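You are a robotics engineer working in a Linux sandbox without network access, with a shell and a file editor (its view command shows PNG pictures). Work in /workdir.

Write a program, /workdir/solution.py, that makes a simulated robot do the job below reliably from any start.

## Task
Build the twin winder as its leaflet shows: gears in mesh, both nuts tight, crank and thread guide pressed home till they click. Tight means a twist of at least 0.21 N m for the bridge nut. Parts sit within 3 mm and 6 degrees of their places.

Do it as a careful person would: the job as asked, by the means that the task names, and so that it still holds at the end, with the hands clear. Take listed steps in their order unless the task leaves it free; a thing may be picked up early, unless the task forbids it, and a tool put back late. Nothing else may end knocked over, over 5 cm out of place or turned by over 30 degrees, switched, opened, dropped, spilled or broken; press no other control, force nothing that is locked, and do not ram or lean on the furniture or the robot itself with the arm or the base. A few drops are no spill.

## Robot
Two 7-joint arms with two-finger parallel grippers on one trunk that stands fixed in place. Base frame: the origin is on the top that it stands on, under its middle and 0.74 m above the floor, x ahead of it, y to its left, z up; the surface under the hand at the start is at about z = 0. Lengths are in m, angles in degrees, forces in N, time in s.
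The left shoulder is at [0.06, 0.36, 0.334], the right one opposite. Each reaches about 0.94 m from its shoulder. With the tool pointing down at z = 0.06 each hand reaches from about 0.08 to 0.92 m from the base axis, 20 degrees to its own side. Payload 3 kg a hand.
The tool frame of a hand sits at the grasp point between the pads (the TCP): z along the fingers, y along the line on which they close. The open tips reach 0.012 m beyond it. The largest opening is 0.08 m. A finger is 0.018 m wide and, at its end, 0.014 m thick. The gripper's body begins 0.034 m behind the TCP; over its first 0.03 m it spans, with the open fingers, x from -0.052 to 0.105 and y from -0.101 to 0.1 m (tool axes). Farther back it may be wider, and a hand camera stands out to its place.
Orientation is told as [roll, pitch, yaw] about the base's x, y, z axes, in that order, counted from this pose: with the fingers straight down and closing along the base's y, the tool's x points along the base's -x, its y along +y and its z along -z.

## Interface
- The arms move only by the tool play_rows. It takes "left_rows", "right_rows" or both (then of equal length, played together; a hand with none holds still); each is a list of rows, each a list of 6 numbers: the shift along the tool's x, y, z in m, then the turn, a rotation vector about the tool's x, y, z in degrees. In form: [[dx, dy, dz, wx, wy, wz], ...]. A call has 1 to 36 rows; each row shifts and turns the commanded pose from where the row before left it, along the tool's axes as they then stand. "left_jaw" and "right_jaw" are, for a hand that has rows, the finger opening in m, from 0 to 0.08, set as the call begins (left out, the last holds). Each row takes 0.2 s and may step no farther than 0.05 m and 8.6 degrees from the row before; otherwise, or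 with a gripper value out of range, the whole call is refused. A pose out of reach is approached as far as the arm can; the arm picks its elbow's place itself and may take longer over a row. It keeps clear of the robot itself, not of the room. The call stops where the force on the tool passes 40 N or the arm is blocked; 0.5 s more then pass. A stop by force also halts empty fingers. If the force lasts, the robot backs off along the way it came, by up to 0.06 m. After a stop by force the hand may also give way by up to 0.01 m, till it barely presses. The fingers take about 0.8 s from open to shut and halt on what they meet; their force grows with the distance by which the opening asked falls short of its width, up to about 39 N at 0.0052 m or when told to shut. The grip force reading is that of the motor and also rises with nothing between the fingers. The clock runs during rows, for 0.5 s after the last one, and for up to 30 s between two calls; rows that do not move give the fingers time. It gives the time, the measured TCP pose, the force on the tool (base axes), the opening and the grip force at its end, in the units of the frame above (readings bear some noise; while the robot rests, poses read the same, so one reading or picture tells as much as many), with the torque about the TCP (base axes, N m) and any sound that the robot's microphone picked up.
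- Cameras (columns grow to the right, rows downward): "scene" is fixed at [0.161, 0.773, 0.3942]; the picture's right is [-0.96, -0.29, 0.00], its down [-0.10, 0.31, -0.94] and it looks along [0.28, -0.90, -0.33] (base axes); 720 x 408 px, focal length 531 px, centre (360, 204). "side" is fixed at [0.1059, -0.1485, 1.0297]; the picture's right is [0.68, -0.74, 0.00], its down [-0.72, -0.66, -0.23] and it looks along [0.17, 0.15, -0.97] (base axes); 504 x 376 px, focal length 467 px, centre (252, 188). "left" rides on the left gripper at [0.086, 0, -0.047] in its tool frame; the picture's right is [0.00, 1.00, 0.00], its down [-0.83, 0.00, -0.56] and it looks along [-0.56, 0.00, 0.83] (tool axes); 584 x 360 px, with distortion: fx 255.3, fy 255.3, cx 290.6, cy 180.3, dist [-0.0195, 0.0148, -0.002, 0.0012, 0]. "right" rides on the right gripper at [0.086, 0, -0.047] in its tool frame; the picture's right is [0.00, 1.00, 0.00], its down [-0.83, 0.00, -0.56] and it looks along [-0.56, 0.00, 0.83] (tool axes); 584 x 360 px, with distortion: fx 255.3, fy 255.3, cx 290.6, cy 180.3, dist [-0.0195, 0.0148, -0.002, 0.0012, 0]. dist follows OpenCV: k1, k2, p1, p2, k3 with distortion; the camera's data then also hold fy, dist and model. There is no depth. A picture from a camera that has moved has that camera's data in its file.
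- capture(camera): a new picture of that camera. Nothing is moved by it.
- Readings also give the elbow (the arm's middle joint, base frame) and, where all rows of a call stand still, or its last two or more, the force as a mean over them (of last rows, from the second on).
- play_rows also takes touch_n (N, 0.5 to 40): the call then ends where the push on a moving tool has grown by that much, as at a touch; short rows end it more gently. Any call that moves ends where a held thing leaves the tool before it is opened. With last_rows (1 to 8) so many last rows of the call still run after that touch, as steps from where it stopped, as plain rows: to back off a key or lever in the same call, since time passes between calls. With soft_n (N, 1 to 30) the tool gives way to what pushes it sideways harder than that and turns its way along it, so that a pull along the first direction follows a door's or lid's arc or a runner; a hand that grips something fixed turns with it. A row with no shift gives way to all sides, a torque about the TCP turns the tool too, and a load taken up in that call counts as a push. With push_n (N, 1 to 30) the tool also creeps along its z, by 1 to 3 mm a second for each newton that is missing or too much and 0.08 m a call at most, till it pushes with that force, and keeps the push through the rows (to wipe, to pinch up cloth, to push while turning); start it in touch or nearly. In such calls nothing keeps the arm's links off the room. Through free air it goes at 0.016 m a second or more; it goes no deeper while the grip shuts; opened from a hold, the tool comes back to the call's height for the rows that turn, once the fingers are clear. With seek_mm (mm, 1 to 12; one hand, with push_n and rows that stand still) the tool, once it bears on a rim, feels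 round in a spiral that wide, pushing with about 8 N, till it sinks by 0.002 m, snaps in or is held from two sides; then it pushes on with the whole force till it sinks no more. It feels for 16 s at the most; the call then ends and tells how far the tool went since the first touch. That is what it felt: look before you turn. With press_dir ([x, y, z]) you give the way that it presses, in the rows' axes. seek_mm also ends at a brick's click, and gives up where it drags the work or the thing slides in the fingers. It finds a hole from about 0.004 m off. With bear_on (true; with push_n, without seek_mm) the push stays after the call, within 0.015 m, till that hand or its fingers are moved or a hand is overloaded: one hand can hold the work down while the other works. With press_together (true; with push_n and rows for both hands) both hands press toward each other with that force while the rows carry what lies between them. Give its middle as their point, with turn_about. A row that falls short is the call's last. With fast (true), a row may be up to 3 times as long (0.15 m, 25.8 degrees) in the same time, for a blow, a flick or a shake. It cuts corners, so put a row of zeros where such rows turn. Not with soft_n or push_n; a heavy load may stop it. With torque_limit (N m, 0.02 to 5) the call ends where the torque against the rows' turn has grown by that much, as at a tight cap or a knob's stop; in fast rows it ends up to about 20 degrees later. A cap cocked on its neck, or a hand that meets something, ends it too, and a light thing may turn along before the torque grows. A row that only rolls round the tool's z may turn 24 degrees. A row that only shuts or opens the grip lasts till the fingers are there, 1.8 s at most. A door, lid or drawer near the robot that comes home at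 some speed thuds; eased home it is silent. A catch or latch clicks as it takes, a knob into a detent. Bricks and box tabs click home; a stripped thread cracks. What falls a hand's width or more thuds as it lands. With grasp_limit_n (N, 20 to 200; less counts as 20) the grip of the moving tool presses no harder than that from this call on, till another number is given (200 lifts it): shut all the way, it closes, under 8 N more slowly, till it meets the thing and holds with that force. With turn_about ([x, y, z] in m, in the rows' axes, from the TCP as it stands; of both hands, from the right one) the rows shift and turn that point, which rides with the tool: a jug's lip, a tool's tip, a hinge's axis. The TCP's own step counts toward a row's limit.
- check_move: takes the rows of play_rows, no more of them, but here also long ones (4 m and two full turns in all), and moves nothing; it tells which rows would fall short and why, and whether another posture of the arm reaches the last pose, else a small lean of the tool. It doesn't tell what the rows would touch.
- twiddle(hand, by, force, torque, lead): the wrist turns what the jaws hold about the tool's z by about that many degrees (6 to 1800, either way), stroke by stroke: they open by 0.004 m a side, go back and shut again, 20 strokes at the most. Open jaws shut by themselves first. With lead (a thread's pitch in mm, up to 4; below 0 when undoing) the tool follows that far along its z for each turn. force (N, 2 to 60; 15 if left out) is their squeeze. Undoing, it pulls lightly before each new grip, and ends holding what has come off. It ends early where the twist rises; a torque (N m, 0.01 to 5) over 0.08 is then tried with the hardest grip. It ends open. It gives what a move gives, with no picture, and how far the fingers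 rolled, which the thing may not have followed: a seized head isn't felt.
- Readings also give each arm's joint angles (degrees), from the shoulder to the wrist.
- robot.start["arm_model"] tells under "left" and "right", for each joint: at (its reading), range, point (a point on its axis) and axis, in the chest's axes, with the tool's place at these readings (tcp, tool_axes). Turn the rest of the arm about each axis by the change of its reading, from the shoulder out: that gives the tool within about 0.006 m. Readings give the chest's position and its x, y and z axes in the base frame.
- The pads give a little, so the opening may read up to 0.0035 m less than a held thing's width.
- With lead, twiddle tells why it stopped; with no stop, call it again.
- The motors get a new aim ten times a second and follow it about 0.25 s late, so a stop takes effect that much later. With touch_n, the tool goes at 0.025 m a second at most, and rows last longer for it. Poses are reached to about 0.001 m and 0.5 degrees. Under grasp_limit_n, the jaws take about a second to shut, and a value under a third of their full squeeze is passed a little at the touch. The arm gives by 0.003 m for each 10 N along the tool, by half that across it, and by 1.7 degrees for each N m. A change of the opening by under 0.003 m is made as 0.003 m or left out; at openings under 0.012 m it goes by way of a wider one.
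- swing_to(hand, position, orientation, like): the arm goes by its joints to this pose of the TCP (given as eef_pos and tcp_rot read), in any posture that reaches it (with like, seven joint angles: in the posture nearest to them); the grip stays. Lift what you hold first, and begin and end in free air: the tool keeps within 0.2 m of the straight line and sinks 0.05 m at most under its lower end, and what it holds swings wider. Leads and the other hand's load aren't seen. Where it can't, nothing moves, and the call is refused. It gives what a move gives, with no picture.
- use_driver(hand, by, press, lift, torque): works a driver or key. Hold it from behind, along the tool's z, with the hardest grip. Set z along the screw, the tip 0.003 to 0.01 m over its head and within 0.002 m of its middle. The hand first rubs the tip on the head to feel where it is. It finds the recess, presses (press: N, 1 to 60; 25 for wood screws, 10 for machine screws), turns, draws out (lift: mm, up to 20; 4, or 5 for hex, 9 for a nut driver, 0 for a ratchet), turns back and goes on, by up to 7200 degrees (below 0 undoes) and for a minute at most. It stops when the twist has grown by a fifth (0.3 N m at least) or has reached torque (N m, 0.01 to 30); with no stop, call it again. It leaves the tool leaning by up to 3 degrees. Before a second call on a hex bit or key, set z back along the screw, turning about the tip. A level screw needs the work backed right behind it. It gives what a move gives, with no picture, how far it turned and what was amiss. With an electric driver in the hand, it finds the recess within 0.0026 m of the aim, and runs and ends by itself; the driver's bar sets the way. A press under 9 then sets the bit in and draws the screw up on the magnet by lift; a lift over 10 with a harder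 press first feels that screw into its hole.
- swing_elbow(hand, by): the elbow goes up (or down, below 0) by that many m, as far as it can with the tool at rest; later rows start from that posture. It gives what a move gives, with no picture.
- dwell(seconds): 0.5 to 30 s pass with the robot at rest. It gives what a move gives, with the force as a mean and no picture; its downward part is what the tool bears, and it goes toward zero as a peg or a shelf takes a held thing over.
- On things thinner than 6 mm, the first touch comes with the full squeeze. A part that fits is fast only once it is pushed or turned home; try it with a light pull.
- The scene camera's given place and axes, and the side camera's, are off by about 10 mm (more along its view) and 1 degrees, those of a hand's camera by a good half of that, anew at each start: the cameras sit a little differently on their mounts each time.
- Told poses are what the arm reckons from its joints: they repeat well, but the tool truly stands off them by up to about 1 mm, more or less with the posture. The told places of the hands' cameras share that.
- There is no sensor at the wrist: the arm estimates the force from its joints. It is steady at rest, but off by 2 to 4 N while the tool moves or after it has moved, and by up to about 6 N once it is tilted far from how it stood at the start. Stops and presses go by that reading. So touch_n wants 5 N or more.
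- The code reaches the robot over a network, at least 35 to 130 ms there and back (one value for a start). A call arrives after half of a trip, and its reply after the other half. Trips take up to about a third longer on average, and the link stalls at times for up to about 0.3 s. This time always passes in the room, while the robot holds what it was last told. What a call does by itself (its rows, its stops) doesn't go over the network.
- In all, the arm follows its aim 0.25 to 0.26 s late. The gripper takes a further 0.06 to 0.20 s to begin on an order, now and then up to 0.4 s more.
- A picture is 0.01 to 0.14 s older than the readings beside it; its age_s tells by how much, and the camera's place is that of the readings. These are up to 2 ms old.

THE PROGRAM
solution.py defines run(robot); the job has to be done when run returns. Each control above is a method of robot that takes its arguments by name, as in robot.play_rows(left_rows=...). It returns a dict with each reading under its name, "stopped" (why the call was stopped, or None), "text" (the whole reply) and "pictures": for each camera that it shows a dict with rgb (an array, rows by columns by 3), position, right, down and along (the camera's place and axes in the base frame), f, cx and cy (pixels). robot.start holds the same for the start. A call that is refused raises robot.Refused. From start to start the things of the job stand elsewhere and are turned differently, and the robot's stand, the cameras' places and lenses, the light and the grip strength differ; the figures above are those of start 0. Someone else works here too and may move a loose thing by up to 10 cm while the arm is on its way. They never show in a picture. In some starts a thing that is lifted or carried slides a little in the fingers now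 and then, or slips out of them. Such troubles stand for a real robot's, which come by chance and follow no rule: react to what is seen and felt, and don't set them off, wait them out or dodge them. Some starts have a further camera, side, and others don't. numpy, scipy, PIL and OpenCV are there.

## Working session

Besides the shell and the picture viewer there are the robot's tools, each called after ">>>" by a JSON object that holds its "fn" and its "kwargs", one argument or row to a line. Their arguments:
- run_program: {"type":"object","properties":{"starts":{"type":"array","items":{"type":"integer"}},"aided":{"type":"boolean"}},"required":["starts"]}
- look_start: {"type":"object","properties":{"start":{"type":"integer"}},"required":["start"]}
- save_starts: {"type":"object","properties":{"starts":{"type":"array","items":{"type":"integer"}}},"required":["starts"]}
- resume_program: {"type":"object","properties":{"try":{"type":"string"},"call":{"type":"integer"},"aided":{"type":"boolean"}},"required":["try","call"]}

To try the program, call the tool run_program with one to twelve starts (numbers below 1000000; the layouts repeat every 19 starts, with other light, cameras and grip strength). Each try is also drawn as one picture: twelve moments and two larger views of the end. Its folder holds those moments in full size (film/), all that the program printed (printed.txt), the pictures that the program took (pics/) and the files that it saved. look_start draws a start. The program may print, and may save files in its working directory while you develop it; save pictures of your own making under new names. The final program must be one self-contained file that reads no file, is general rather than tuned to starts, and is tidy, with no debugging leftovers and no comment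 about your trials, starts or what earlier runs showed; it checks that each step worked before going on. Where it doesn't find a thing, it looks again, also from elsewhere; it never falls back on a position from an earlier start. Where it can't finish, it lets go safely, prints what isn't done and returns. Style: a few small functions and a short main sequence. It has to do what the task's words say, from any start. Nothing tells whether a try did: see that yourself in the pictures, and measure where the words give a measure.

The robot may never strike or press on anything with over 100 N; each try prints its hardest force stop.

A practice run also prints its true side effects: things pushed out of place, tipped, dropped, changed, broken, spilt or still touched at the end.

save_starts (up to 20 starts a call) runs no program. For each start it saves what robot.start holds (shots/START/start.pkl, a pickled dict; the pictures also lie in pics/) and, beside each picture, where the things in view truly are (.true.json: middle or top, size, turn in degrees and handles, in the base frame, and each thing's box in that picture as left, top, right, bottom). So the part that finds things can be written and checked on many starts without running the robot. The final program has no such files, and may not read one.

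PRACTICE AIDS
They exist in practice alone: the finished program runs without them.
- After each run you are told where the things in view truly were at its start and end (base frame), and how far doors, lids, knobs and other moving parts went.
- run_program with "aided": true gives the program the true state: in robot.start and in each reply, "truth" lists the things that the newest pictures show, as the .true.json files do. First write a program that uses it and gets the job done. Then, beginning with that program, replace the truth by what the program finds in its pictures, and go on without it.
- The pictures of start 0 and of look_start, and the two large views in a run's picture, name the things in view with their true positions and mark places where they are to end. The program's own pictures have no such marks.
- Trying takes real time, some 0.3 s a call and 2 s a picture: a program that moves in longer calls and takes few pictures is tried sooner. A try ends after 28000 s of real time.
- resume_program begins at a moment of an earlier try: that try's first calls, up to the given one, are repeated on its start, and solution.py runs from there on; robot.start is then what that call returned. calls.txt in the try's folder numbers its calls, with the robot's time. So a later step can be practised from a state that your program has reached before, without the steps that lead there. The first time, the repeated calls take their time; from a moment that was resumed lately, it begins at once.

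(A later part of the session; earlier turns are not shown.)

>>> {"fn": "run_program", "kwargs": {
  "starts": [0,2,15,16,17,18]
}}

```text
start 0: the program ran to its end; ended at 432 s after 234 calls; force stops 1, the hardest at 40 N; side effects: none; picture: runs/022_start0/film.png
truly, at the start (base frame, m): brass bush middle [0.237, 0.097, 0.018], turned -170.0 degrees; brass bush middle [0.356, 0.144, 0.018], turned -28.0 degrees; brass bush middle [0.49, 0.182, 0.018], turned -140.0 degrees; brass bush middle [0.431, 0.164, 0.018], turned 70.0 degrees; big gear middle [0.151, 0.09, 0.04], turned 75.0 degrees; spindle gear middle [0.15, 0.214, 0.01], turned 135.0 degrees; idler gear middle [0.306, 0.302, 0.034], turned 12.0 degrees; spindle gear middle [0.505, 0.267, 0.033], turned -168.0 degrees; bridge bar middle [0.465, -0.02, 0.023], turned -90.0 degrees; spacer tube middle [0.239, -0.09, 0.025], turned 31.0 degrees; red thread bobbin middle [0.295, -0.25, 0.016], turned -90.0 degrees; red thread reel middle [0.248, -0.396, 0.024], turned 43.0 degrees; spacer tube middle [0.295, -0.185, 0.025], turned -90.0 degrees; green thread bobbin middle [0.184, -0.314, 0.012], turned 102.0 degrees; green thread reel middle [0.312, -0.412, 0.015], turned -177.0 degrees; bridge nut middle [0.344, -0.208, 0.016], turned 41.0 degrees
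truly, at the end (base frame, m): brass bush middle [0.319, -0.069, 0.024], turned 174.0 degrees; brass bush middle [0.319, -0.039, 0.024], turned 11.0 degrees; brass bush middle [0.318, 0.032, 0.024], turned -33.0 degrees; brass bush middle [0.319, -0.009, 0.024], turned 72.0 degrees; big gear middle [0.317, 0.033, 0.059], turned 96.0 degrees; spindle gear middle [0.318, -0.009, 0.052], turned 2.0 degrees; idler gear middle [0.319, -0.04, 0.044], turned 81.0 degrees; spindle gear middle [0.319, -0.069, 0.052], turned -30.0 degrees; bridge bar middle [0.47, -0.019, 0.023], turned -90.0 degrees; spacer tube middle [0.318, 0.08, 0.041], turned 90.0 degrees; red thread bobbin middle [0.295, -0.25, 0.016], turned -90.0 degrees; red thread reel middle [0.248, -0.396, 0.024], turned 43.0 degrees; spacer tube middle [0.318, -0.12, 0.041], turned -15.0 degrees; green thread bobbin middle [0.183, -0.314, 0.012], turned 102.0 degrees; green thread reel middle [0.312, -0.412, 0.015], turned -177.0 degrees; bridge nut middle [0.344, -0.208, 0.016], turned 41.0 degrees
Setback: the bush is not in the fingers.
Setback: the bar is not in the fingers.
Setback: the bar is out of reach.
Setback: the bar is out of reach.
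Setback: the bar is out of reach.
Setback: the bar is out of reach.
Setback: the bar is out of reach.
Setback: the bar is out of reach.
Setback: the bar is out of reach.
Stopped: the bar could not be fitted.

start 2: the program ran to its end; ended at 1120 s after 409 calls; force stops 1, the hardest at 47 N; side effects: none; picture: runs/022_start2/film.png
truly, at the start (base frame, m): brass bush middle [0.244, 0.044, 0.018], turned 140.0 degrees; brass bush middle [0.484, 0.204, 0.018], turned 130.0 degrees; brass bush middle [0.297, 0.148, 0.018], turned 36.0 degrees; brass bush middle [0.425, -0.142, 0.018], turned -48.0 degrees; big gear middle [0.163, 0.228, 0.04], turned 89.0 degrees; spindle gear middle [0.383, 0.318, 0.042], turned 52.0 degrees; idler gear middle [0.14, 0.128, 0.025], turned -56.0 degrees; spindle gear middle [0.452, 0.286, 0.042], turned 78.0 degrees; bridge bar middle [0.465, -0.02, 0.023], turned -90.0 degrees; spacer tube middle [0.212, -0.037, 0.025], turned -25.0 degrees; red thread bobbin middle [0.295, -0.25, 0.016], turned -90.0 degrees; red thread reel middle [0.25, -0.315, 0.033], turned -90.0 degrees; spacer tube middle [0.261, -0.185, 0.025], turned -113.0 degrees; green thread bobbin middle [0.183, -0.281, 0.012], turned -177.0 degrees; green thread reel middle [0.32, -0.371, 0.033], turned 111.0 degrees; bridge nut middle [0.356, -0.213, 0.016], turned -166.0 degrees
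truly, at the end (base frame, m): brass bush middle [0.317, 0.033, 0.024], turned 139.0 degrees; brass bush middle [0.317, -0.04, 0.024], turned 55.0 degrees; brass bush middle [0.317, -0.01, 0.024], turned 51.0 degrees; brass bush middle [0.318, -0.07, 0.024], turned -1.0 degrees; big gear middle [0.318, 0.032, 0.059], turned -168.0 degrees; spindle gear middle [0.317, -0.01, 0.052], turned 119.0 degrees; idler gear middle [0.317, -0.04, 0.044], turned -60.0 degrees; spindle gear middle [0.317, -0.07, 0.052], turned 90.0 degrees; bridge bar middle [0.317, -0.019, 0.061], turned -90.0 degrees; spacer tube middle [0.317, 0.081, 0.041], turned -26.0 degrees; red thread bobbin middle [0.316, -0.01, 0.074], turned 164.0 degrees; red thread reel middle [0.377, -0.01, 0.049], turned -90.0 degrees; spacer tube middle [0.317, -0.12, 0.041], turned -8.0 degrees; green thread bobbin middle [0.317, -0.07, 0.074], turned 147.0 degrees; green thread reel middle [0.377, -0.07, 0.049], turned 6.0 degrees; bridge nut middle [0.317, -0.12, 0.072], turned -101.0 degrees
Setback: the fingers did not get round the green bobbin.
The winder is built.

start 15: the program ran to its end; ended at 341 s after 155 calls; force stops 1, the hardest at 46 N; side effects: none; picture: runs/022_start15/film.png
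truly, at the start (base frame, m): brass bush middle [0.239, 0.062, 0.018], turned 30.0 degrees; brass bush middle [0.451, 0.147, 0.018], turned 179.0 degrees; brass bush middle [0.28, 0.191, 0.018], turned -79.0 degrees; brass bush middle [0.491, 0.14, 0.018], turned 125.0 degrees; big gear middle [0.263, 0.286, 0.046], turned -80.0 degrees; spindle gear middle [0.246, 0.011, 0.042], turned -132.0 degrees; idler gear middle [0.178, 0.109, 0.025], turned 164.0 degrees; spindle gear middle [0.479, 0.231, 0.042], turned -70.0 degrees; bridge bar middle [0.465, -0.02, 0.023], turned -90.0 degrees; spacer tube middle [0.204, -0.145, 0.025], turned 103.0 degrees; red thread bobbin middle [0.295, -0.25, 0.016], turned -90.0 degrees; red thread reel middle [0.251, -0.4, 0.024], turned 102.0 degrees; spacer tube middle [0.295, -0.185, 0.025], turned -90.0 degrees; green thread bobbin middle [0.149, -0.2, 0.007], turned 155.0 degrees; green thread reel middle [0.283, -0.427, 0.015], turned 3.0 degrees; bridge nut middle [0.348, -0.219, 0.016], turned -85.0 degrees
truly, at the end (base frame, m): brass bush middle [0.239, 0.062, 0.018], turned 30.0 degrees; brass bush middle [0.451, 0.147, 0.018], turned 179.0 degrees; brass bush middle [0.319, -0.07, 0.024], turned -50.0 degrees; brass bush middle [0.318, -0.039, 0.028], turned -148.0 degrees; big gear middle [0.263, 0.286, 0.046], turned -79.0 degrees; spindle gear middle [0.351, 0.295, 0.042], turned -132.0 degrees; idler gear middle [0.178, 0.109, 0.025], turned 164.0 degrees; spindle gear middle [0.479, 0.231, 0.042], turned -70.0 degrees; bridge bar middle [0.465, -0.02, 0.023], turned -90.0 degrees; spacer tube middle [0.204, -0.145, 0.025], turned 103.0 degrees; red thread bobbin middle [0.295, -0.25, 0.016], turned -90.0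 degrees; red thread reel middle [0.251, -0.4, 0.024], turned 102.0 degrees; spacer tube middle [0.295, -0.185, 0.025], turned -90.0 degrees; green thread bobbin middle [0.149, -0.2, 0.007], turned 155.0 degrees; green thread reel middle [0.283, -0.427, 0.015], turned 3.0 degrees; bridge nut middle [0.348, -0.219, 0.016], turned -85.0 degrees
Setback: the bush is not home.
Setback: the bush is out of reach.
Setback: the bush is out of reach.
Setback: the bush is out of reach.
Setback: the bush is out of reach.
Setback: the bush is out of reach.
Setback: the bush is out of reach.
Stopped: the bush could not be fitted.

start 16: the program ran to its end; ended at 678 s after 345 calls; force stops 2, the hardest at 160 N; side effects: none; picture: runs/022_start16/film.png
truly, at the start (base frame, m): brass bush middle [0.205, 0.062, 0.018], turned 127.0 degrees; brass bush middle [0.328, 0.096, 0.018], turned -95.0 degrees; brass bush middle [0.438, 0.104, 0.018], turned 124.0 degrees; brass bush middle [0.37, 0.094, 0.018], turned 167.0 degrees; big gear middle [0.144, 0.233, 0.049], turned 134.0 degrees; spindle gear middle [0.198, -0.066, 0.042], turned 54.0 degrees; idler gear middle [0.107, 0.023, 0.025], turned -171.0 degrees; spindle gear middle [0.423, 0.182, 0.042], turned -116.0 degrees; bridge bar middle [0.415, -0.07, 0.023], turned -90.0 degrees; spacer tube middle [0.142, -0.246, 0.025], turned 20.0 degrees; red thread bobbin middle [0.245, -0.3, 0.016], turned -90.0 degrees; red thread reel middle [0.282, -0.427, 0.033], turned 58.0 degrees; spacer tube middle [0.286, -0.227, 0.025], turned 138.0 degrees; green thread bobbin middle [0.192, -0.194, 0.016], turned -118.0 degrees; green thread reel middle [0.222, -0.462, 0.015], turned 2.0 degrees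; bridge nut middle [0.334, -0.234, 0.016], turned -143.0 degrees
truly, at the end (base frame, m): brass bush middle [0.269, -0.018, 0.024], turned 51.0 degrees; brass bush middle [0.269, -0.09, 0.024], turned -155.0 degrees; brass bush middle [0.269, -0.12, 0.024], turned 89.0 degrees; brass bush middle [0.269, -0.06, 0.024], turned 105.0 degrees; big gear middle [0.269, -0.017, 0.059], turned -108.0 degrees; spindle gear middle [0.269, -0.12, 0.052], turned 89.0 degrees; idler gear middle [0.269, -0.09, 0.044], turned 140.0 degrees; spindle gear middle [0.268, -0.06, 0.052], turned -180.0 degrees; bridge bar middle [0.415, -0.07, 0.023], turned -90.0 degrees; spacer tube middle [0.142, -0.246, 0.025], turned 20.0 degrees; red thread bobbin middle [0.245, -0.3, 0.016], turned -90.0 degrees; red thread reel middle [0.282, -0.427, 0.033], turned 58.0 degrees; spacer tube middle [0.286, -0.227, 0.025], turned 138.0 degrees; green thread bobbin middle [0.192, -0.194, 0.016], turned -118.0 degrees; green thread reel middle [0.222, -0.462, 0.015], turned 2.0 degrees; bridge nut middle [0.334, -0.234, 0.016], turned -143.0 degrees
Setback: the fingers did not get round the spacer.
Setback: the spacer is not where it was.
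Setback: the fingers did not get round the spacer.
Setback: the spacer is not where it was.
Setback: the spacer is out of reach.
Setback: the spacer is out of reach.
Setback: the spacer is out of reach.
Setback: the spacer is out of reach.
Stopped: the spacer could not be fitted.

start 17: the program crashed; ended at 14 s after 6 calls; force stops 1, the hardest at 88 N; side effects: none; picture: runs/022_start17/film.png
truly, at the start (base frame, m): brass bush middle [0.256, 0.32, 0.018], turned 167.0 degrees; brass bush middle [0.305, 0.224, 0.018], turned -94.0 degrees; brass bush middle [0.396, 0.211, 0.018], turned -108.0 degrees; brass bush middle [0.36, -0.132, 0.018], turned 179.0 degrees; big gear middle [0.315, 0.343, 0.049], turned -87.0 degrees; spindle gear middle [0.103, 0.18, 0.033], turned 52.0 degrees; idler gear middle [0.167, 0.048, 0.034], turned 2.0 degrees; spindle gear middle [0.455, 0.284, 0.033], turned -5.0 degrees; bridge bar middle [0.415, 0.03, 0.023], turned -90.0 degrees; spacer tube middle [0.131, -0.135, 0.016], turned 165.0 degrees; red thread bobbin middle [0.245, -0.2, 0.016], turned -90.0 degrees; red thread reel middle [0.2, -0.265, 0.033], turned -90.0 degrees; spacer tube middle [0.33, -0.186, 0.025], turned 173.0 degrees; green thread bobbin middle [0.088, -0.224, 0.007], turned -42.0 degrees; green thread reel middle [0.204, -0.372, 0.015], turned 7.0 degrees; bridge nut middle [0.241, -0.144, 0.016], turned -98.0 degrees
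truly, at the end (base frame, m): brass bush middle [0.256, 0.32, 0.018], turned 167.0 degrees; brass bush middle [0.305, 0.224, 0.018], turned -94.0 degrees; brass bush middle [0.396, 0.211, 0.018], turned -108.0 degrees; brass bush middle [0.36, -0.132, 0.018], turned 179.0 degrees; big gear middle [0.315, 0.343, 0.049], turned -87.0 degrees; spindle gear middle [0.103, 0.18, 0.033], turned 52.0 degrees; idler gear middle [0.167, 0.048, 0.034], turned 2.0 degrees; spindle gear middle [0.455, 0.284, 0.033], turned -5.0 degrees; bridge bar middle [0.415, 0.03, 0.023], turned -90.0 degrees; spacer tube middle [0.131, -0.135, 0.016], turned 165.0 degrees; red thread bobbin middle [0.245, -0.2, 0.016], turned -90.0 degrees; red thread reel middle [0.2, -0.265, 0.033], turned -90.0 degrees; spacer tube middle [0.33, -0.186, 0.025], turned 173.0 degrees; green thread bobbin middle [0.088, -0.224, 0.007], turned -42.0 degrees; green thread reel middle [0.204, -0.372, 0.015], turned 7.0 degrees; bridge nut middle [0.241, -0.144, 0.016], turned -98.0 degrees
Traceback (most recent call last):
  File "solution.py", line 5, in run
    bench=begin(robot)
  File "/workdir/harness.py", line 50, in begin
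    V=survey(b); pickle.dump(state(b),open(f,'wb'))
  File "<string>", line 950, in survey
  File "<string>", line 831, in find_plate
  File "<string>", line 791, in park
  File "<string>", line 779, in travel
dv.Setback: the right arm found no way

start 18: the program ran to its end; ended at 1024 s after 392 calls; force stops 32, the hardest at 63 N; side effects: none; picture: runs/022_start18/film.png
truly, at the start (base frame, m): brass bush middle [0.385, 0.216, 0.018], turned 93.0 degrees; brass bush middle [0.29, 0.045, 0.018], turned -90.0 degrees; brass bush middle [0.484, 0.069, 0.018], turned -115.0 degrees; brass bush middle [0.306, 0.088, 0.018], turned 178.0 degrees; big gear middle [0.176, 0.116, 0.04], turned 65.0 degrees; spindle gear middle [0.294, 0.16, 0.042], turned 179.0 degrees; idler gear middle [0.144, -0.096, 0.025], turned 69.0 degrees; spindle gear middle [0.48, 0.174, 0.042], turned 86.0 degrees; bridge bar middle [0.465, -0.12, 0.023], turned -90.0 degrees; spacer tube middle [0.229, -0.244, 0.025], turned -156.0 degrees; red thread bobbin middle [0.295, -0.35, 0.016], turned -90.0 degrees; red thread reel middle [0.305, -0.527, 0.015], turned 10.0 degrees; spacer tube middle [0.308, -0.27, 0.025], turned 49.0 degrees; green thread bobbin middle [0.24, -0.129, 0.016], turned -144.0 degrees; green thread reel middle [0.32, -0.415, 0.033], turned -90.0 degrees; bridge nut middle [0.36, -0.285, 0.016], turned -90.0 degrees
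truly, at the end (base frame, m): brass bush middle [0.317, -0.139, 0.024], turned 123.0 degrees; brass bush middle [0.317, -0.11, 0.024], turned -109.0 degrees; brass bush middle [0.317, -0.067, 0.024], turned -145.0 degrees; brass bush middle [0.317, -0.169, 0.024], turned -152.0 degrees; big gear middle [0.317, -0.068, 0.059], turned 120.0 degrees; spindle gear middle [0.317, -0.169, 0.052], turned 150.0 degrees; idler gear middle [0.317, -0.14, 0.044], turned 80.0 degrees; spindle gear middle [0.317, -0.11, 0.052], turned 31.0 degrees; bridge bar middle [0.317, -0.119, 0.061], turned -90.0 degrees; spacer tube middle [0.317, -0.219, 0.041], turned -36.0 degrees; red thread bobbin middle [0.295, -0.35, 0.016], turned -90.0 degrees; red thread reel middle [0.305, -0.527, 0.015], turned 10.0 degrees; spacer tube middle [0.317, -0.019, 0.041], turned 64.0 degrees; green thread bobbin middle [0.24, -0.129, 0.016], turned -144.0 degrees; green thread reel middle [0.32, -0.415, 0.033], turned -90.0 degrees; bridge nut middle [0.317, -0.019, 0.072], turned 60.0 degrees
Setback: the nut is not home.
Setback: the right arm found no way.
Setback: the right arm found no way.
Setback: the right arm found no way.
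Setback: the right arm found no way.
Setback: the right arm found no way.
Setback: the right arm found no way.
Setback: the right arm found no way.
Setback: the right arm found no way.
Stopped: the guide could not be fitted.
```

```bash
cd /workdir; cat > sm <<'E'
#!/bin/bash
# summary of a run number
for d in /workdir/runs/$1_start*; do echo "## $d $(grep -c CHECKPOINT $d/log.txt) parts, $(grep -o ' w[0-9]* ' $d/log.txt | tail -1) $(tail -1 $d/printed.txt | cut -c1-200)"; grep -n "SETBACK\|^found\|REFUSED\|by rows\|out of reach\|40 N\|^part.*None\|^part.* 0\.[0-5]" $d/log.txt | grep -v "part.*\] 0\.[6-9]\|part bar.*\] 0$" | tr -s ' ' | tr -d "'" | sed 's/it found no way.*//; s/F \[.*gap/gap/; s/(the readings.*//; s/hand out of reach, approached as far as the arm can//' | cut -c1-170; done
E
chmod +x sm; ./sm 022
```

```text
## /workdir/runs/022_start0 10 parts,  w797  Stopped: the bar could not be fitted.
109: #60 t117.7 w323 play_ r {touch_n: 28} [318.7 -9. 45.1] gap 0.0 | STOP 10: the force on the tool passed its limit at 40 N 
126:SETBACK the bush is not in the fingers
140:found bush [436.74 146.88 8.79 0. -0. 0. ] 0.7472585554024096
345:SETBACK the bar is not in the fingers
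360:found bar [469.25 -19.58 18.85 -0. -0.03 179.85] 0.7660948385084669
361:SETBACK the bar is out of reach
362:SETBACK the bar is out of reach
363:SETBACK the bar is out of reach
364:SETBACK the bar is out of reach
365:SETBACK the bar is out of reach
366:SETBACK the bar is out of reach
367:SETBACK the bar is out of reach
## /workdir/runs/022_start15 1 parts,  w657  Stopped: the bush could not be fitted.
81:part bush [ 238.84 62.31 27.27 17.62 -177.9 1.25] 0.59
164:SETBACK the bush is not home
178:found bush [316.8 -30.19 26.8 84.12 68.61 -49.41] 0.6192839712775281
205:SETBACK the bush is out of reach
206:SETBACK the bush is out of reach
207:SETBACK the bush is out of reach
208:SETBACK the bush is out of reach
209:SETBACK the bush is out of reach
210:SETBACK the bush is out of reach
## /workdir/runs/022_start16 8 parts,  w1013  Stopped: the spacer could not be fitted.
324: #221 t436.7 w797 play_ l {touch_n: 9} [ 144. -242.3 50. ] gap 31.7 left : row 7 (row 7: the arm would meet the robots body; short by 0.005 m and 0.0 degrees)
325:SETBACK the fingers did not get round the spacer
340:found spacer [ 662.69 -410.52 14.09 86.11 38.95 -89.33] 0.6872497035880419
349:SETBACK the spacer is not where it was
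417:found spacer [ 143. -246.3 9. -0. -0. -0. ] 0.7864231641987546
425: #311 t602.7 w944 play_ l {touch_n: 9} [ 143.9 -243.2 44.5] gap 31.7 left : row 9 (row 9: the arm would meet the robots body; short by 0.004 m and 0.0 degrees) | 
426:SETBACK the fingers did not get round the spacer
442:found spacer [ 660.69 -409.36 14.65 85.66 41.05 -93.4 ] 0.743266733785794
451:SETBACK the spacer is not where it was
466:found spacer [ 631.64 -117.36 20.33 -0.26 117.22 0.29] 0.4826671366083785
467:SETBACK the spacer is out of reach
468:SETBACK the spacer is out of reach
469:SETBACK the spacer is out of reach
470:SETBACK the spacer is out of reach
## /workdir/runs/022_start17 0 parts,  w14  dv.Setback: the right arm found no way
1: #1 swing_to REFUSED 
## /workdir/runs/022_start18 13 parts,  w2108  Stopped: the guide could not be fitted.
307: #210 swing_to REFUSED 
453:SETBACK the nut is not home
467:found nut [ 317.48 -219.44 68.34 0. 0. 0.03] 0.7872392996994954
516:SETBACK the right arm found no way
525: #357 swing_to REFUSED 
527: by rows [ 24. 12. 0. 103. 0. 65. 4.] [ 23.6 11.6 -1.7 121.5 41.6 85.2 5.8]
528:SETBACK the right arm found no way
531:SETBACK the right arm found no way
542:SETBACK the right arm found no way
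545: #368 swing_to REFUSED 
546: #368 swing_to REFUSED 
547: #368 swing_to REFUSED 
549: by rows [-70. -14. 0. 129. 0. 65. 3.] [ 18.2 12. -4. 107.9 27.4 92.1 4.5]
552:SETBACK the right arm found no way
555:SETBACK the right arm found no way
564: #377 swing_to REFUSED 
566: by rows [ 12. 12. 0. 103. 0. 65. 3.] [14.6 13. -5.3 99.3 20. 94.9 2.8]
567:SETBACK the right arm found no way
570: #380 swing_to REFUSED 
571: #380 swing_to REFUSED 
572: #380 swing_to REFUSED 
574: by rows [-70. -14. 0. 129. 0. 65. 2.] [12.4 13.1 -5.8 95.2 19.8 98.8 2.6]
577:SETBACK the right arm found no way
## /workdir/runs/022_start2 19 parts,  w2629  The winder is built.
519: #329 t978.5 w2378 play_ l {touch_n: 9} [ 181.9 -276.1 29.8] gap 31.5 left : row 8 (row 8: the arm would meet the robots body; short by 0.004 m and 0.0 degrees) | 
520:SETBACK the fingers did not get round the green bobbin
535:found green bobbin [ 178.93 -280.61 17.34 0.45 150.72 -1.42] 0.8468721404063169
561: #363 swing_to REFUSED 
607: #395 swing_to REFUSED 
```

```bash
cd /workdir && ls && wc -l src/*.py && cat src/a_geom.py src/c_kit.py
```

```text
__pycache__
cache
cal004.pkl
colours.pkl
data.py
dev0.py
dv.py
ed.py
fake.py
harness.py
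k_seat_old.py
lg
lgs
meas.py
pics
pl
runs
s_dev.py
s_test1.py
s_test2.py
s_test3.py
shots
sm
solution.py
src
src_old1
start0
t1.py
t10.py
t11.py
t12.py
t13.py
t14.py
t15.py
t16.py
t17.py
t18.py
t19.py
t2.py
t20.py
t2b.py
t3.py
t4.py
t5.py
t6.py
t7.py
t8.py
t9.py
v
   61 src/a_geom.py
  132 src/b_shape.py
   90 src/c_kit.py
  206 src/d_see.py
  136 src/f_arm.py
   81 src/g_robot.py
  100 src/h_bench.py
  166 src/i_survey.py
  241 src/j_plan.py
  128 src/k_hold.py
  104 src/l_seat.py
   88 src/m_main.py
 1533 total
"""Builds the twin winder. Lengths are in mm, angles in degrees, poses are 4 x 4 matrices."""
import contextlib
import copy
import functools
import itertools
import operator
from dataclasses import dataclass

import cv2
import numpy as np
from scipy import ndimage
from scipy.spatial.transform import Rotation

# ---------------------------------------------------------------- poses


def shift(x=0.0, y=0.0, z=0.0):
    pose = np.eye(4)
    pose[:3, 3] = x, y, z
    return pose


def turn(x=0.0, y=0.0, z=0.0):
    """The pose of a rotation vector."""
    pose = np.eye(4)
    pose[:3, :3] = cv2.Rodrigues(np.radians([x, y, z]))[0]
    return pose


def rotvec(pose):
    axis = (pose - pose.mT)[..., [2, 0, 1], [1, 2, 0]]
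    angle = np.arctan2(norm(axis, axis=-1), np.linalg.trace(pose[..., :3, :3]) - 1)
    return unit(axis) * np.degrees(angle)[..., None]


def nudge(step):
    return shift(*step[:3]) @ turn(*step[3:])


def apply(pose, points):
    return points @ pose[..., :3, :3].mT + pose[..., None, :3, 3]


def unit(vectors):
    return vectors / (norm(vectors, axis=-1, keepdims=True) + 1e-9)


def tilt_of(pose):
    return np.degrees(np.arccos(np.clip(pose[..., 2, 2], -1, 1)))


def yaw_of(pose):
    return np.degrees(np.arctan2(pose[1, 0], pose[0, 0]))


def wrapped(angle, period=360.0):
    return (angle + period / 2) % period - period / 2


inv, norm, first = np.linalg.inv, np.linalg.norm, operator.itemgetter(0)
FLIP = turn(y=180)

# ---------------------------------------------------------------- the kit, in the frame of its base plate

COLOURS = ("red", "green")
MAT_TOP, PLATE_TOP, PARTS_TOP = 9.0, 25.0, 100.0
GEAR_ROW, REEL_ROW, RACK_XS, RACK_Y = -22, 38, (-105, -25, 40, 100), 245
GEAR_YS, POST_YS, REEL_YS, GUIDE_Y = (-50, -20, 10, 52), (100, -100), (10, -50), 75

PLATE = Shape(box(60, 120, PLATE_TOP - 0.6, PLATE_TOP,
                  holes=[*((GEAR_ROW, y, 8.5) for y in GEAR_YS), (REEL_ROW, GUIDE_Y, 5.3)]),
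              *(rod(4, PLATE_TOP, PLATE_TOP + 51, x=GEAR_ROW, y=y) for y in POST_YS),
              *(rod(2.9, PLATE_TOP, PLATE_TOP + 41, x=REEL_ROW, y=y) for y in REEL_YS), spacing=4)
MAT = Shape(box(155, 360, 0, MAT_TOP, x=4), spacing=40)
HOLDERS = Shape(box(120, 16, MAT_TOP, 25, x=-2, y=RACK_Y), box(16, 16, MAT_TOP, 25, x=50, y=-255),
                box(60, 120, MAT_TOP, PLATE_TOP - 1),
                *(box(26, 4.5, MAT_TOP, 19, x=125, y=y) for y in (-70, 70)),
                *(box(66, 11, MAT_TOP, 17, y=y) for y in (-101, 101)), box(11, 126, MAT_TOP, 17), spacing=8)
TABLE = Shape(box(1000, 1000, -100, 0), spacing=2000)
LEAFLET, LEAFLET_POSE = Shape(box(60, 207, 0, 305, x=60), spacing=20), shift(172) @ turn(y=30)
CLOTH = Shape(box(140, 130, 0, 80, x=20, y=550), spacing=100)


def gear(teeth, paint, shoulder, top):
    axle = [rod(7.5, 22, 36, paint), rod(4, 0.3, shoulder), *[rod(2.8, shoulder, top - 0.5)] * (top > shoulder + 1)]
    return Shape(wheel(teeth, 14, 22, paint), *axle, period=360 / teeth,
                 toothless=Shape(rod(teeth, 14, 22, paint), *axle))


def reel(paint):
    return Shape(rod(14.9, 4, 44, paint), rod(15.5, 0, 4, "wood", bore=3.6), rod(15.5, 44, 48, "wood", bore=3.6),
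                 reversible=True)


SHAPES = {
    "bush": Shape(rod(7.8, 0.2, 17.8, "brass", bore=4.4), reversible=True),
    "big gear": gear(30, "grey", 70, 80),
    "spindle gear": gear(12, "black", 49, 65),
    "idler gear": gear(18, "orange", 49.5, 50),
    "spacer": Shape(rod(9, 0, 32, bore=4.4), reversible=True),
    "bar": Shape(box(16, 114, 0, 8, holes=[*((0, y, 5) for y in GEAR_YS), *((0, y, 4.5) for y in POST_YS)]), period=360),
    "nut": Shape(rod(14.7, 5, 14, "brass", bore=4), rod(8, 0, 5, "brass", bore=4)),
    "guide": Shape(rod(9, 42.5, 53), rod(9, 34.5, 39), rod(4.9, 0, 42.5)),
    "red reel": reel("red"),
    "green reel": reel("green"),
    "red bobbin": Shape(rod(12.5, 0, 13, "red", bore=3.3), reversible=True),
    "green bobbin": Shape(rod(12.5, 0, 13, "green", bore=3.3), reversible=True),
    "crank": Shape(rod(7.3, 8, 27, "red", x=30), rod(5.5, 4, 8, "red", x=30), rod(10, 0, 11, bore=3),
                   box(14.5, 6.8, 0, 4, x=21), period=360),
}
# The leaflet's order, with the place of each part's foot.
STEPS = [*(("bush", shift(GEAR_ROW, y, 15)) for y in GEAR_YS),
         *((f"{kind} gear", shift(GEAR_ROW, y, 19)) for kind, y in zip(("spindle", "idler", "spindle", "big"), GEAR_YS)),
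         *(("spacer", shift(GEAR_ROW, y, PLATE_TOP)) for y in POST_YS),
         ("bar", shift(GEAR_ROW, 0, 57)),
         *(("nut", shift(GEAR_ROW, y, 65)) for y in POST_YS),
         ("guide", shift(REEL_ROW, GUIDE_Y, 16)),
         *((f"{colour} reel", shift(REEL_ROW, y, PLATE_TOP)) for colour, y in zip(COLOURS, REEL_YS)),
         *((f"{colour} bobbin", shift(GEAR_ROW, y, 68)) for colour, y in zip(COLOURS, REEL_YS)),
         ("crank", shift(GEAR_ROW, GEAR_YS[-1], 90) @ turn(z=-90))]


@dataclass
class Fit:
    """How a part goes home: the height over its seat at which it meets its mate, and the push (N) and twist that
    work it down. For a part that may sit tight also the force (N) to press it with, the height of the face to
    press on and the gap that the fingertips leave for a pin there."""
    entry: float
    push: float
    twist: float
    press: float = 0.0
    face: float = 0.0
    gap: float = 13.0
    clicks: bool = False


FITS = {"bush": Fit(10, 20, 10, 28, 18, gap=0), "big gear": Fit(14, 8, 2), "spindle gear": Fit(14, 8, 4),
        "idler gear": Fit(14, 8, 3), "spacer": Fit(51, 16, 6, 20, 32), "bar": Fit(42, 14, 0.4),
        "nut": Fit(11, 0, 0, 8, 14), "guide": Fit(9, 8, 5, 31, 53, gap=0, clicks=True),
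        "crank": Fit(9, 8, 3, 31, 11, gap=0, clicks=True),
        **{f"{colour} reel": Fit(41, 14, 6, 14, 48) for colour in COLOURS},
        **{f"{colour} bobbin": Fit(16, 14, 6, 20, 13) for colour in COLOURS}}


class Part:
    """A piece of the kit. Its pose is None while it is carried or lost."""

    def __init__(self, kind, place=None):
        self.kind, self.place, self.shape, self.fit = kind, place, SHAPES[kind], FITS[kind]
        self.pose = self.last_seen = self.in_hand = None
        self.fitted, self.tried = False, []
```

```bash
cd /workdir && cat src/f_arm.py src/g_robot.py src/h_bench.py
```

```text
# ---------------------------------------------------------------- the robot's body

SIDES = ("left", "right")
CAMERA_AT, CAMERA_ALONG = np.array([86.0, 0, -47]), np.array([-0.562, 0, 0.827])
PALM = Shape(box(23, 102, -57, -34), box(31, 104, -122, -56), box(12, 19, -74, -39, x=-41),
             box(19, 15, -82, -40, x=95), box(30, 7, -102, -62, x=55), rod(47, -290, -100),
             box(45, 45, -165, -110, x=-22, y=22), spacing=14)
TRUNK = Shape(rod(52, 0, 80), box(102, 32, 76, 108, x=-25), box(35, 20, 100, 250, x=-25),
              box(60, 20, 250, 1000, x=-80), spacing=20)
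# An arm's foot, with the margin that the robot keeps from it.
FOOT = Shape(rod(92, 0, 162), box(105, 110, 0, 40, x=-60), box(90, 88, 0, 120, x=-55), rod(78, 162, 260), spacing=20)


@functools.cache
def fingers(opening):
    return Shape(*(box(half_x, (outer - inner) / 2, foot, top, y=side * (opening + inner + outer) / 2)
                   for side in (-1, 1) for half_x, inner, outer, foot, top in
                   ((9, 0, 14.5, -6.5, 12), (10, 8, 20, -15, -6.5), (10.5, 12, 27, -36, -15))), spacing=5)


def hand_at(tool, opening):
    return [(PALM, tool), (fingers(round(opening)), tool)]


def clearance(moving, standing, limit=12.0):
    """The least gap between (shape, poses) pairs and (shape, pose) pairs, for each of the poses."""
    least = np.full(len(moving[0][1]), limit)
    for shape, poses in moving:
        inverses = inv(poses)
        for other, pose in standing:
            small, large, ways = (shape, other, inv(pose) @ poses) if shape.size < other.size else (other, shape, inverses @ pose)
            near = np.flatnonzero((least > -3) & (large.distance(apply(ways, small.middle[None]))[:, 0] < small.size + limit))
            if len(near):
                points = (np.float32(ways[near, :3]).reshape(-1, 4) @ small.points).reshape(len(near), 3, -1)
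                x, y, z = (abs(points[:, i] - float(large.middle[i])) < float(large.half[i]) + limit for i in range(3))
                index, at = np.nonzero(x & y & z)
                np.minimum.at(least, near[index], large.distance(points[index, :, at]))
    return least


class Chain:
    """One arm's kinematics, with balls for its links. Joint angles come in batches."""

    def __init__(self, model, chest):
        self.at, self.range = np.array(model["at"]), np.array(model["range"])
        self.points = apply(chest, np.multiply(model["point"], 1000))
        self.axes = unit(np.array(model["axis"]) @ chest[:3, :3].T)
        self.cross = np.cross(self.axes[:, None], -np.eye(3))
        self.tool = shift(*np.multiply(model["tcp"], 1000))
        self.tool[:3, :3] = Rotation.from_matrix(np.transpose(model["tool_axes"])).as_matrix()
        self.tool = chest @ self.tool
        shoulder, _, upper, elbow, wrist = self.points[:5]
        forearm = self.axes[4] * ((elbow - wrist) @ self.axes[4])
        outward = self.axes[5] * np.sign(np.cross(self.tool[:3, 3] - wrist, self.tool[:3, 2]) @ self.axes[5])
        balls = [*((0, shoulder + k * self.axes[1], 68) for k in (-70, 0, 70)), (0, shoulder - [0, 0, 100], 75),
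                 *((2, shoulder + k * (upper - shoulder), 68) for k in (0.35, 0.6, 0.85)),
                 *((2, elbow + k * self.axes[3], 62) for k in (-55, 55)),
                 *((4, wrist + k * forearm, 60) for k in (0.85, 0.65)),
                 *((4, wrist + k * forearm + out * outward, 50) for k, out in ((0.45, 35), (0.22, 75), (0, 80), (0, 0))),
                 *((6, self.tool[:3, 3] - back * self.tool[:3, 2], 52) for back in (245, 170))]
        self.links, self.centres, self.radii = map(np.array, zip(*balls))
        self.foot = shift(*shoulder[:2])

    def motions(self, joints):
        """How each link has moved from where the model shows it."""
        angles = np.radians(joints - self.at)[..., None, None]
        moves = np.zeros((*joints.shape, 4, 4))
        moves[..., :3, :3] = np.eye(3) + np.sin(angles) * self.cross + (1 - np.cos(angles)) * (self.cross @ self.cross)
        moves[..., :3, 3] = self.points - (moves[..., :3, :3] @ self.points[..., None])[..., 0]
        moves[..., 3, 3] = 1
        for i in range(1, 7):
            moves[:, i] = moves[:, i - 1] @ moves[:, i]
        return moves

    def balls(self, joints):
        return apply(self.motions(joints)[:, self.links], self.centres[:, None])[:, :, 0]

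    def margin(self, joints):
        return np.minimum(joints - self.range[:, 0], self.range[:, 1] - joints)

    def solve(self, targets, joints, rounds, relax=0.0):
        """Joint angles for the tool poses and whether they reach. `relax` eases them away from their ends."""
        for i in range(rounds):
            moves = self.motions(joints)
            tool = moves[:, 6] @ self.tool
            miss = np.c_[(targets - tool)[:, :3, 3] / 300, np.radians(rotvec(targets[:, :3, :3] @ tool[:, :3, :3].mT))]
            axes = (moves[..., :3, :3] @ self.axes[..., None])[..., 0]
            levers = tool[:, None, :3, 3] - apply(moves, self.points[:, None])[:, :, 0]
            slopes = np.concatenate([np.cross(axes, levers) / 300, axes], -1)
            ease = np.exp((self.range[:, 0] - joints) / 12) - np.exp((joints - self.range[:, 1]) / 12)
            free = np.clip(self.margin(joints) / 25, 0.02, 1)[..., None] ** 2
            ease = (ease - joints * [0, 0, 0.002, 0, 0, 0, 0])[..., None] * relax * (i < rounds - 5)
            jacobian = np.swapaxes(slopes, 1, 2)
            push = np.linalg.solve(jacobian @ (free * slopes) + 0.0003 * np.eye(6), miss[..., None] - jacobian @ ease)
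            step = np.degrees((ease + free * slopes @ push)[..., 0])
            joints = np.clip(joints + step / np.maximum(1, abs(step).max(1, keepdims=True) / 30),
                             self.range[:, 0] + 2, self.range[:, 1] - 2)
        return joints, norm(miss, axis=1) < 0.004

    def seeds(self, targets):
        """A spread of postures that face the targets, as starting points for solve."""
        postures = np.array([[0, 10, 0, 130, 0, 40, 0], [0, 20, 0, 110, 70, 50, 0], [0, 20, 0, 110, -70, 50, 0],
                             *([0, lean, a, 155, b, 55, 0] for a in (-70, 70) for lean, b in ((45, -1.2 * a), (-45, 1.2 * a)))], float)
        joints = np.tile(postures, (len(targets), 1))
        targets = np.repeat(targets, len(postures), 0)

        def bearing(poses):
            return np.degrees(np.arctan2(*(poses[:, 1::-1, 3] - self.points[0, 1::-1]).T))

        joints[:, 0] = wrapped((bearing(targets) - bearing(self.motions(joints)[:, 6] @ self.tool)) * self.axes[0, 2])
        rest = inv(self.motions(joints)[:, 6] @ self.tool) @ targets
        roll = np.degrees(np.arctan2(rest[:, 1, 0] - rest[:, 0, 1], rest[:, 0, 0] + rest[:, 1, 1]))
        middle = self.range[6].mean()
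        joints[:, 6] = middle + wrapped(roll * (self.axes[6] @ self.tool[:3, 2]) - middle)
        return np.clip(joints, *self.range.T).reshape(-1, len(postures), 7)

    def tools(self, joints):
        return self.motions(joints)[:, 6] @ self.tool

    def own_room(self, joints, furniture):
        """The least gap: of the links to the furniture, of wrist and hand to the upper arm, of the elbow to the middle."""
        balls = self.balls(joints)
        gaps = [shape.distance(apply(inv(pose), balls[:, 7:])) - self.radii[7:] for shape, pose in furniture]
        gaps.append((norm(balls[:, 11:, None] - balls[:, None, :6], axis=-1) - self.radii[:6]).min(2) - self.radii[11:])
        gaps.append(PALM.distance(apply(inv(self.tools(joints)), balls[:, :6])) - self.radii[:6])
        gaps.append(balls[:, 7:9, 1] * np.sign(self.foot[1, 3]) - 55)
        return np.hstack(gaps).min(1)

    def shared_room(self, joints, other, other_joints):
        """The least gap between this arm and the other one, but for that between the two hands."""
        mine, theirs = self.balls(joints), other.balls(other_joints)
        gaps = [(norm(mine[:, :, None] - theirs[:, None], axis=-1) - self.radii).min(2),
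                PALM.distance(apply(inv(self.tools(joints)), theirs)),
                PALM.distance(apply(inv(other.tools(other_joints)), mine))]
        return (np.min(gaps, 0) - self.radii).min(1) - 14

# ---------------------------------------------------------------- driving one arm

REST = np.array([0, 20, 0, 100, 0, 85, 0])


class Setback(Exception):
    """A step did not work out as planned."""


class Arm:
    """An arm's readings and moves. `aim` is the pose last commanded, `load` the part in its fingers."""

    def __init__(self, robot, side):
        self.robot, self.side = robot, side
        self.mount_error, self.told_error, self.heard = np.eye(4), np.eye(4), ""
        self.palette = self.load = self.grasp = self.other = None
        chest = shift(*np.multiply(robot.start["chest position"], 1000))
        chest[:3, :3] = Rotation.from_matrix(np.transpose(robot.start["chest axes"])).as_matrix()
        self.chain = Chain(robot.start["arm_model"][side], chest)
        self.outward = np.sign(self.chain.foot[1, 3])
        self.read(robot.start)

    def read(self, reply, aim=None):
        """Takes in a call's readings, and tells whether the call ran to its end."""
        self.reply, self.joints = reply, np.array(reply[f"{self.side}_joint angles"])
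        self.gap = reply[f"{self.side}_finger_gap"] * 1000
        self.tool = shift(*np.multiply(reply[f"{self.side}_eef_pos"], 1000))
        self.tool[:3, :3] = Rotation.from_euler("xyz", reply[f"{self.side}_tcp_rot"], degrees=True).as_matrix()
        self.tool = self.told_error @ self.tool @ FLIP
        self.heard += str(reply.get("heard", ""))
        ended = not reply["stopped"] and "out of reach" not in reply["text"]
        self.aim = aim if ended and aim is not None else self.tool
        return ended

    def parked(self):
        return self.tool[1, 3] * self.outward > 500 and abs(self.joints - REST)[1:].max() < 10

    def rest(self, work=np.eye(4)):
        """A posture out of the other arm's way. Where that works near this shoulder, it faces right away."""
        x, y = (self.chain.foot - work)[:2, 3]
        if np.hypot(x, y) > 280 and self.parked():
            return self.joints
        bearing = 70 if np.hypot(x, y) > 280 else np.clip(np.degrees(np.arctan2(y * self.outward, x)) % 360, 70, 158)
        return np.r_[bearing * self.outward * round(self.chain.axes[0, 2]), REST[1:]]

    def move(self, *targets, step=30.0, jaw=None, wait=0, **options):
        """Goes straight from pose to pose, by at most `step` a row, then waits so many rows. Tells whether it arrived."""
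        rows = []
        for start, end in itertools.pairwise([self.aim, *targets]):
            way = inv(start) @ end
            count = int(max(norm(way[:3, 3]) / step, norm(rotvec(way)) / min(8, 2 * step))) + 1
            spin = rotvec(way) / count
            rows += [[*(turn(*-i * spin)[:3, :3] @ way[:3, 3] / count / 1000), *spin] for i in range(count)]
        rows = np.r_[rows, np.zeros((wait, 6))].tolist()
        if jaw is not None:
            options[f"{self.side}_jaw"] = float(np.clip(jaw, 0, 80)) / 1000
        if "push_n" in options:
            options["press_dir"] = (-self.aim[2, :3]).tolist()
        for at in range(0, len(rows), 36):
            reply = self.robot.play_rows(**{f"{self.side}_rows": rows[at:at + 36]}, **options)
            if not self.read(reply, None if "push_n" in options else targets[-1]):
                return False
        return True

    def swing(self, joints, or_by_rows):
        """Goes to the posture by the joints, or else by rows along the same way. Tells whether it arrived."""
        tools = self.chain.tools(np.linspace(self.joints, joints, 13))
        angles = Rotation.from_matrix((tools[-1] @ FLIP)[:3, :3]).as_euler("xyz", degrees=True)
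        try:
            self.read(self.robot.swing_to(hand=self.side, position=(tools[-1, :3, 3] / 1000).tolist(),
                                          orientation=angles.tolist(), like=joints.tolist()), self.told_error @ tools[-1])
        except self.robot.Refused:
            if or_by_rows:
                self.move(*self.told_error @ tools[1:]); log("  by rows", joints.round(), self.joints)
        return norm((self.tool - tools[-1])[:3] * [50, 50, 50, 1]) < 8

    def view(self):
        view = View(self.robot.capture(camera=self.side)["pictures"][self.side], self)
        view.screens.append((fingers(round(self.gap)), self.tool))
        return view

# ---------------------------------------------------------------- the bench: what stands where, and how to get about


class Bench:
    """Both arms and all that is known about the things in front of them."""

    def __init__(self, robot):
        self.robot, self.arms = robot, [Arm(robot, side) for side in SIDES]
        self.arms[0].other, self.arms[1].other = self.arms[::-1]
        self.plate, self.parts = None, [Part(*step) for step in STEPS]

    def clicked(self):
        return any(sound in arm.heard for sound in ("click", "snap") for arm in self.arms)

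    def furniture(self):
        body = [(TABLE, np.eye(4)), (TRUNK, np.eye(4)), *((FOOT, arm.chain.foot) for arm in self.arms)]
        return body if self.plate is None else [*body, (LEAFLET, self.plate @ LEAFLET_POSE), (CLOTH, self.plate)]

    def things(self, *but):
        kit = [] if self.plate is None else [(shape, self.plate) for shape in (MAT, HOLDERS, PLATE)]
        return kit + [(part.shape, part.pose) for part in self.parts if part.pose is not None and part not in but]

    def around(self, point, radius, *but):
        """What stands on the table or the mat within that radius of the point."""
        return [(shape, pose) for shape, pose in self.things(*but)[1:] + self.furniture()[1:5]
                if shape.distance(apply(inv(pose), point[None]))[0] < radius]

    def ground(self, points):
        """The height of the table, the mat or a holder under each point."""
        x, y, _ = np.moveaxis(apply(inv(self.plate), points), -1, 0)
        return np.max([high[2] * ((x > low[0]) & (x < high[0]) & (y > low[1]) & (y < high[1]))
                       for shape in (MAT, HOLDERS) for low, high in zip(shape.low, shape.high)], 0)

    def room(self, arm, joints, other_joints):
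        return np.minimum(arm.chain.own_room(joints, self.furniture()),
                          arm.chain.shared_room(joints, arm.other.chain, np.atleast_2d(other_joints)))

    def postures(self, arm, paths, other_joints):
        """For each path of tool poses: how awkward it is at best, and the posture at its start."""
        seeds = arm.chain.seeds(paths[:, -1])
        chosen, costs = [seeds.reshape(-1, 7)], []
        for poses in np.repeat(paths, seeds.shape[1], 0).swapaxes(0, 1)[::-1]:
            joints, reached = arm.chain.solve(poses, chosen[-1], *((9, 0) if costs else (22, 0.15)))
            room = self.room(arm, joints, other_joints)
            strain = (10 / arm.chain.margin(joints).min(1)) ** 2 + (10 / np.maximum(room, 1)) ** 2
            costs.append(np.where(reached & (room > 2), strain + abs(joints[:, [2, 4]]).sum(1) / 100, np.inf))
            chosen.append(joints)
        costs = np.max(costs, 0).reshape(seeds.shape[:2])
        best = np.arange(len(paths)), costs.argmin(1)
        return costs[best], chosen[-1].reshape(seeds.shape)[best]

    def is_free(self, arm, start, end):
        """Whether the arm and its load keep clear of everything between two postures."""
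        joints = np.linspace(start, end, 24)[1:-1]
        tools = arm.chain.tools(joints)
        moving = hand_at(tools, arm.gap) + ([(arm.load.shape, tools @ arm.load.in_hand)] if arm.load else [])
        standing = self.furniture() + self.things(arm.load) + hand_at(arm.other.tool, arm.other.gap)
        return self.room(arm, joints, arm.other.joints).min() > 0 and clearance(moving, standing).min() > 5

    def travel(self, arm, joints):
        """Swings to the posture, by way of another one if need be."""
        if abs(joints - arm.joints).max() < 1:
            return
        halfway = (arm.joints + joints) / 2
        raised = [np.array([q[0] + q[2], lean, 0, 115 - lean, 0, 65, halfway[6]])
                  for lean in (12, -14, 25) for q in (halfway, joints, arm.joints, 0 * joints)]
        routes = (route for route in [[joints], *([via, joints] for via in raised)]
                  if all(self.is_free(arm, *leg) for leg in zip([arm.joints, *route], route)))
        for or_by_rows, route in zip((False, False, True, True), routes):
            if all(arm.swing(posture, or_by_rows) for posture in route):
                return
        raise Setback(f"the {arm.side} arm found no way")

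    def go_best(self, arm, paths, costs=0.0):
        """Travels to the start of the best of the paths and tells which it is."""
        strain, joints = self.postures(arm, paths, arm.other.joints)
        best = np.argmin(strain + costs)
        if not np.isfinite((strain + costs)[best]):
            raise Setback(f"out of the {arm.side} arm's reach")
        self.travel(arm, joints[best])
        return best

    def park(self, arm):
        self.travel(arm, arm.rest())

    def view(self, arm):
        view = arm.view()
        view.screens += self.furniture()[1:5] + hand_at(arm.other.tool, arm.other.gap)
        return view

    def look(self, arm, point, distance, bearing, slant=34):
        """A view of the point, as nearly as can be towards that bearing and at that slant from straight down."""
        offsets = np.array(list(itertools.product(range(-180, 180, 20), (0, -15, 15), (0, 40, 100))))
        tools = np.array([shift(*point) @ turn(z=bearing + yaw) @ turn(y=34 - slant + pitch) @ FLIP
                          @ shift(*-CAMERA_AT - (distance + more) * CAMERA_ALONG) for yaw, pitch, more in offsets])
        standing = [*self.furniture(), (TABLE, shift(z=PARTS_TOP)), *hand_at(arm.other.tool, arm.other.gap)]
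        free = clearance(hand_at(tools, arm.gap), standing, 20) >= 20
        self.go_best(arm, tools[free, None], norm(offsets[free] / [40, 20, 60], axis=1))
        return self.view(arm)
```

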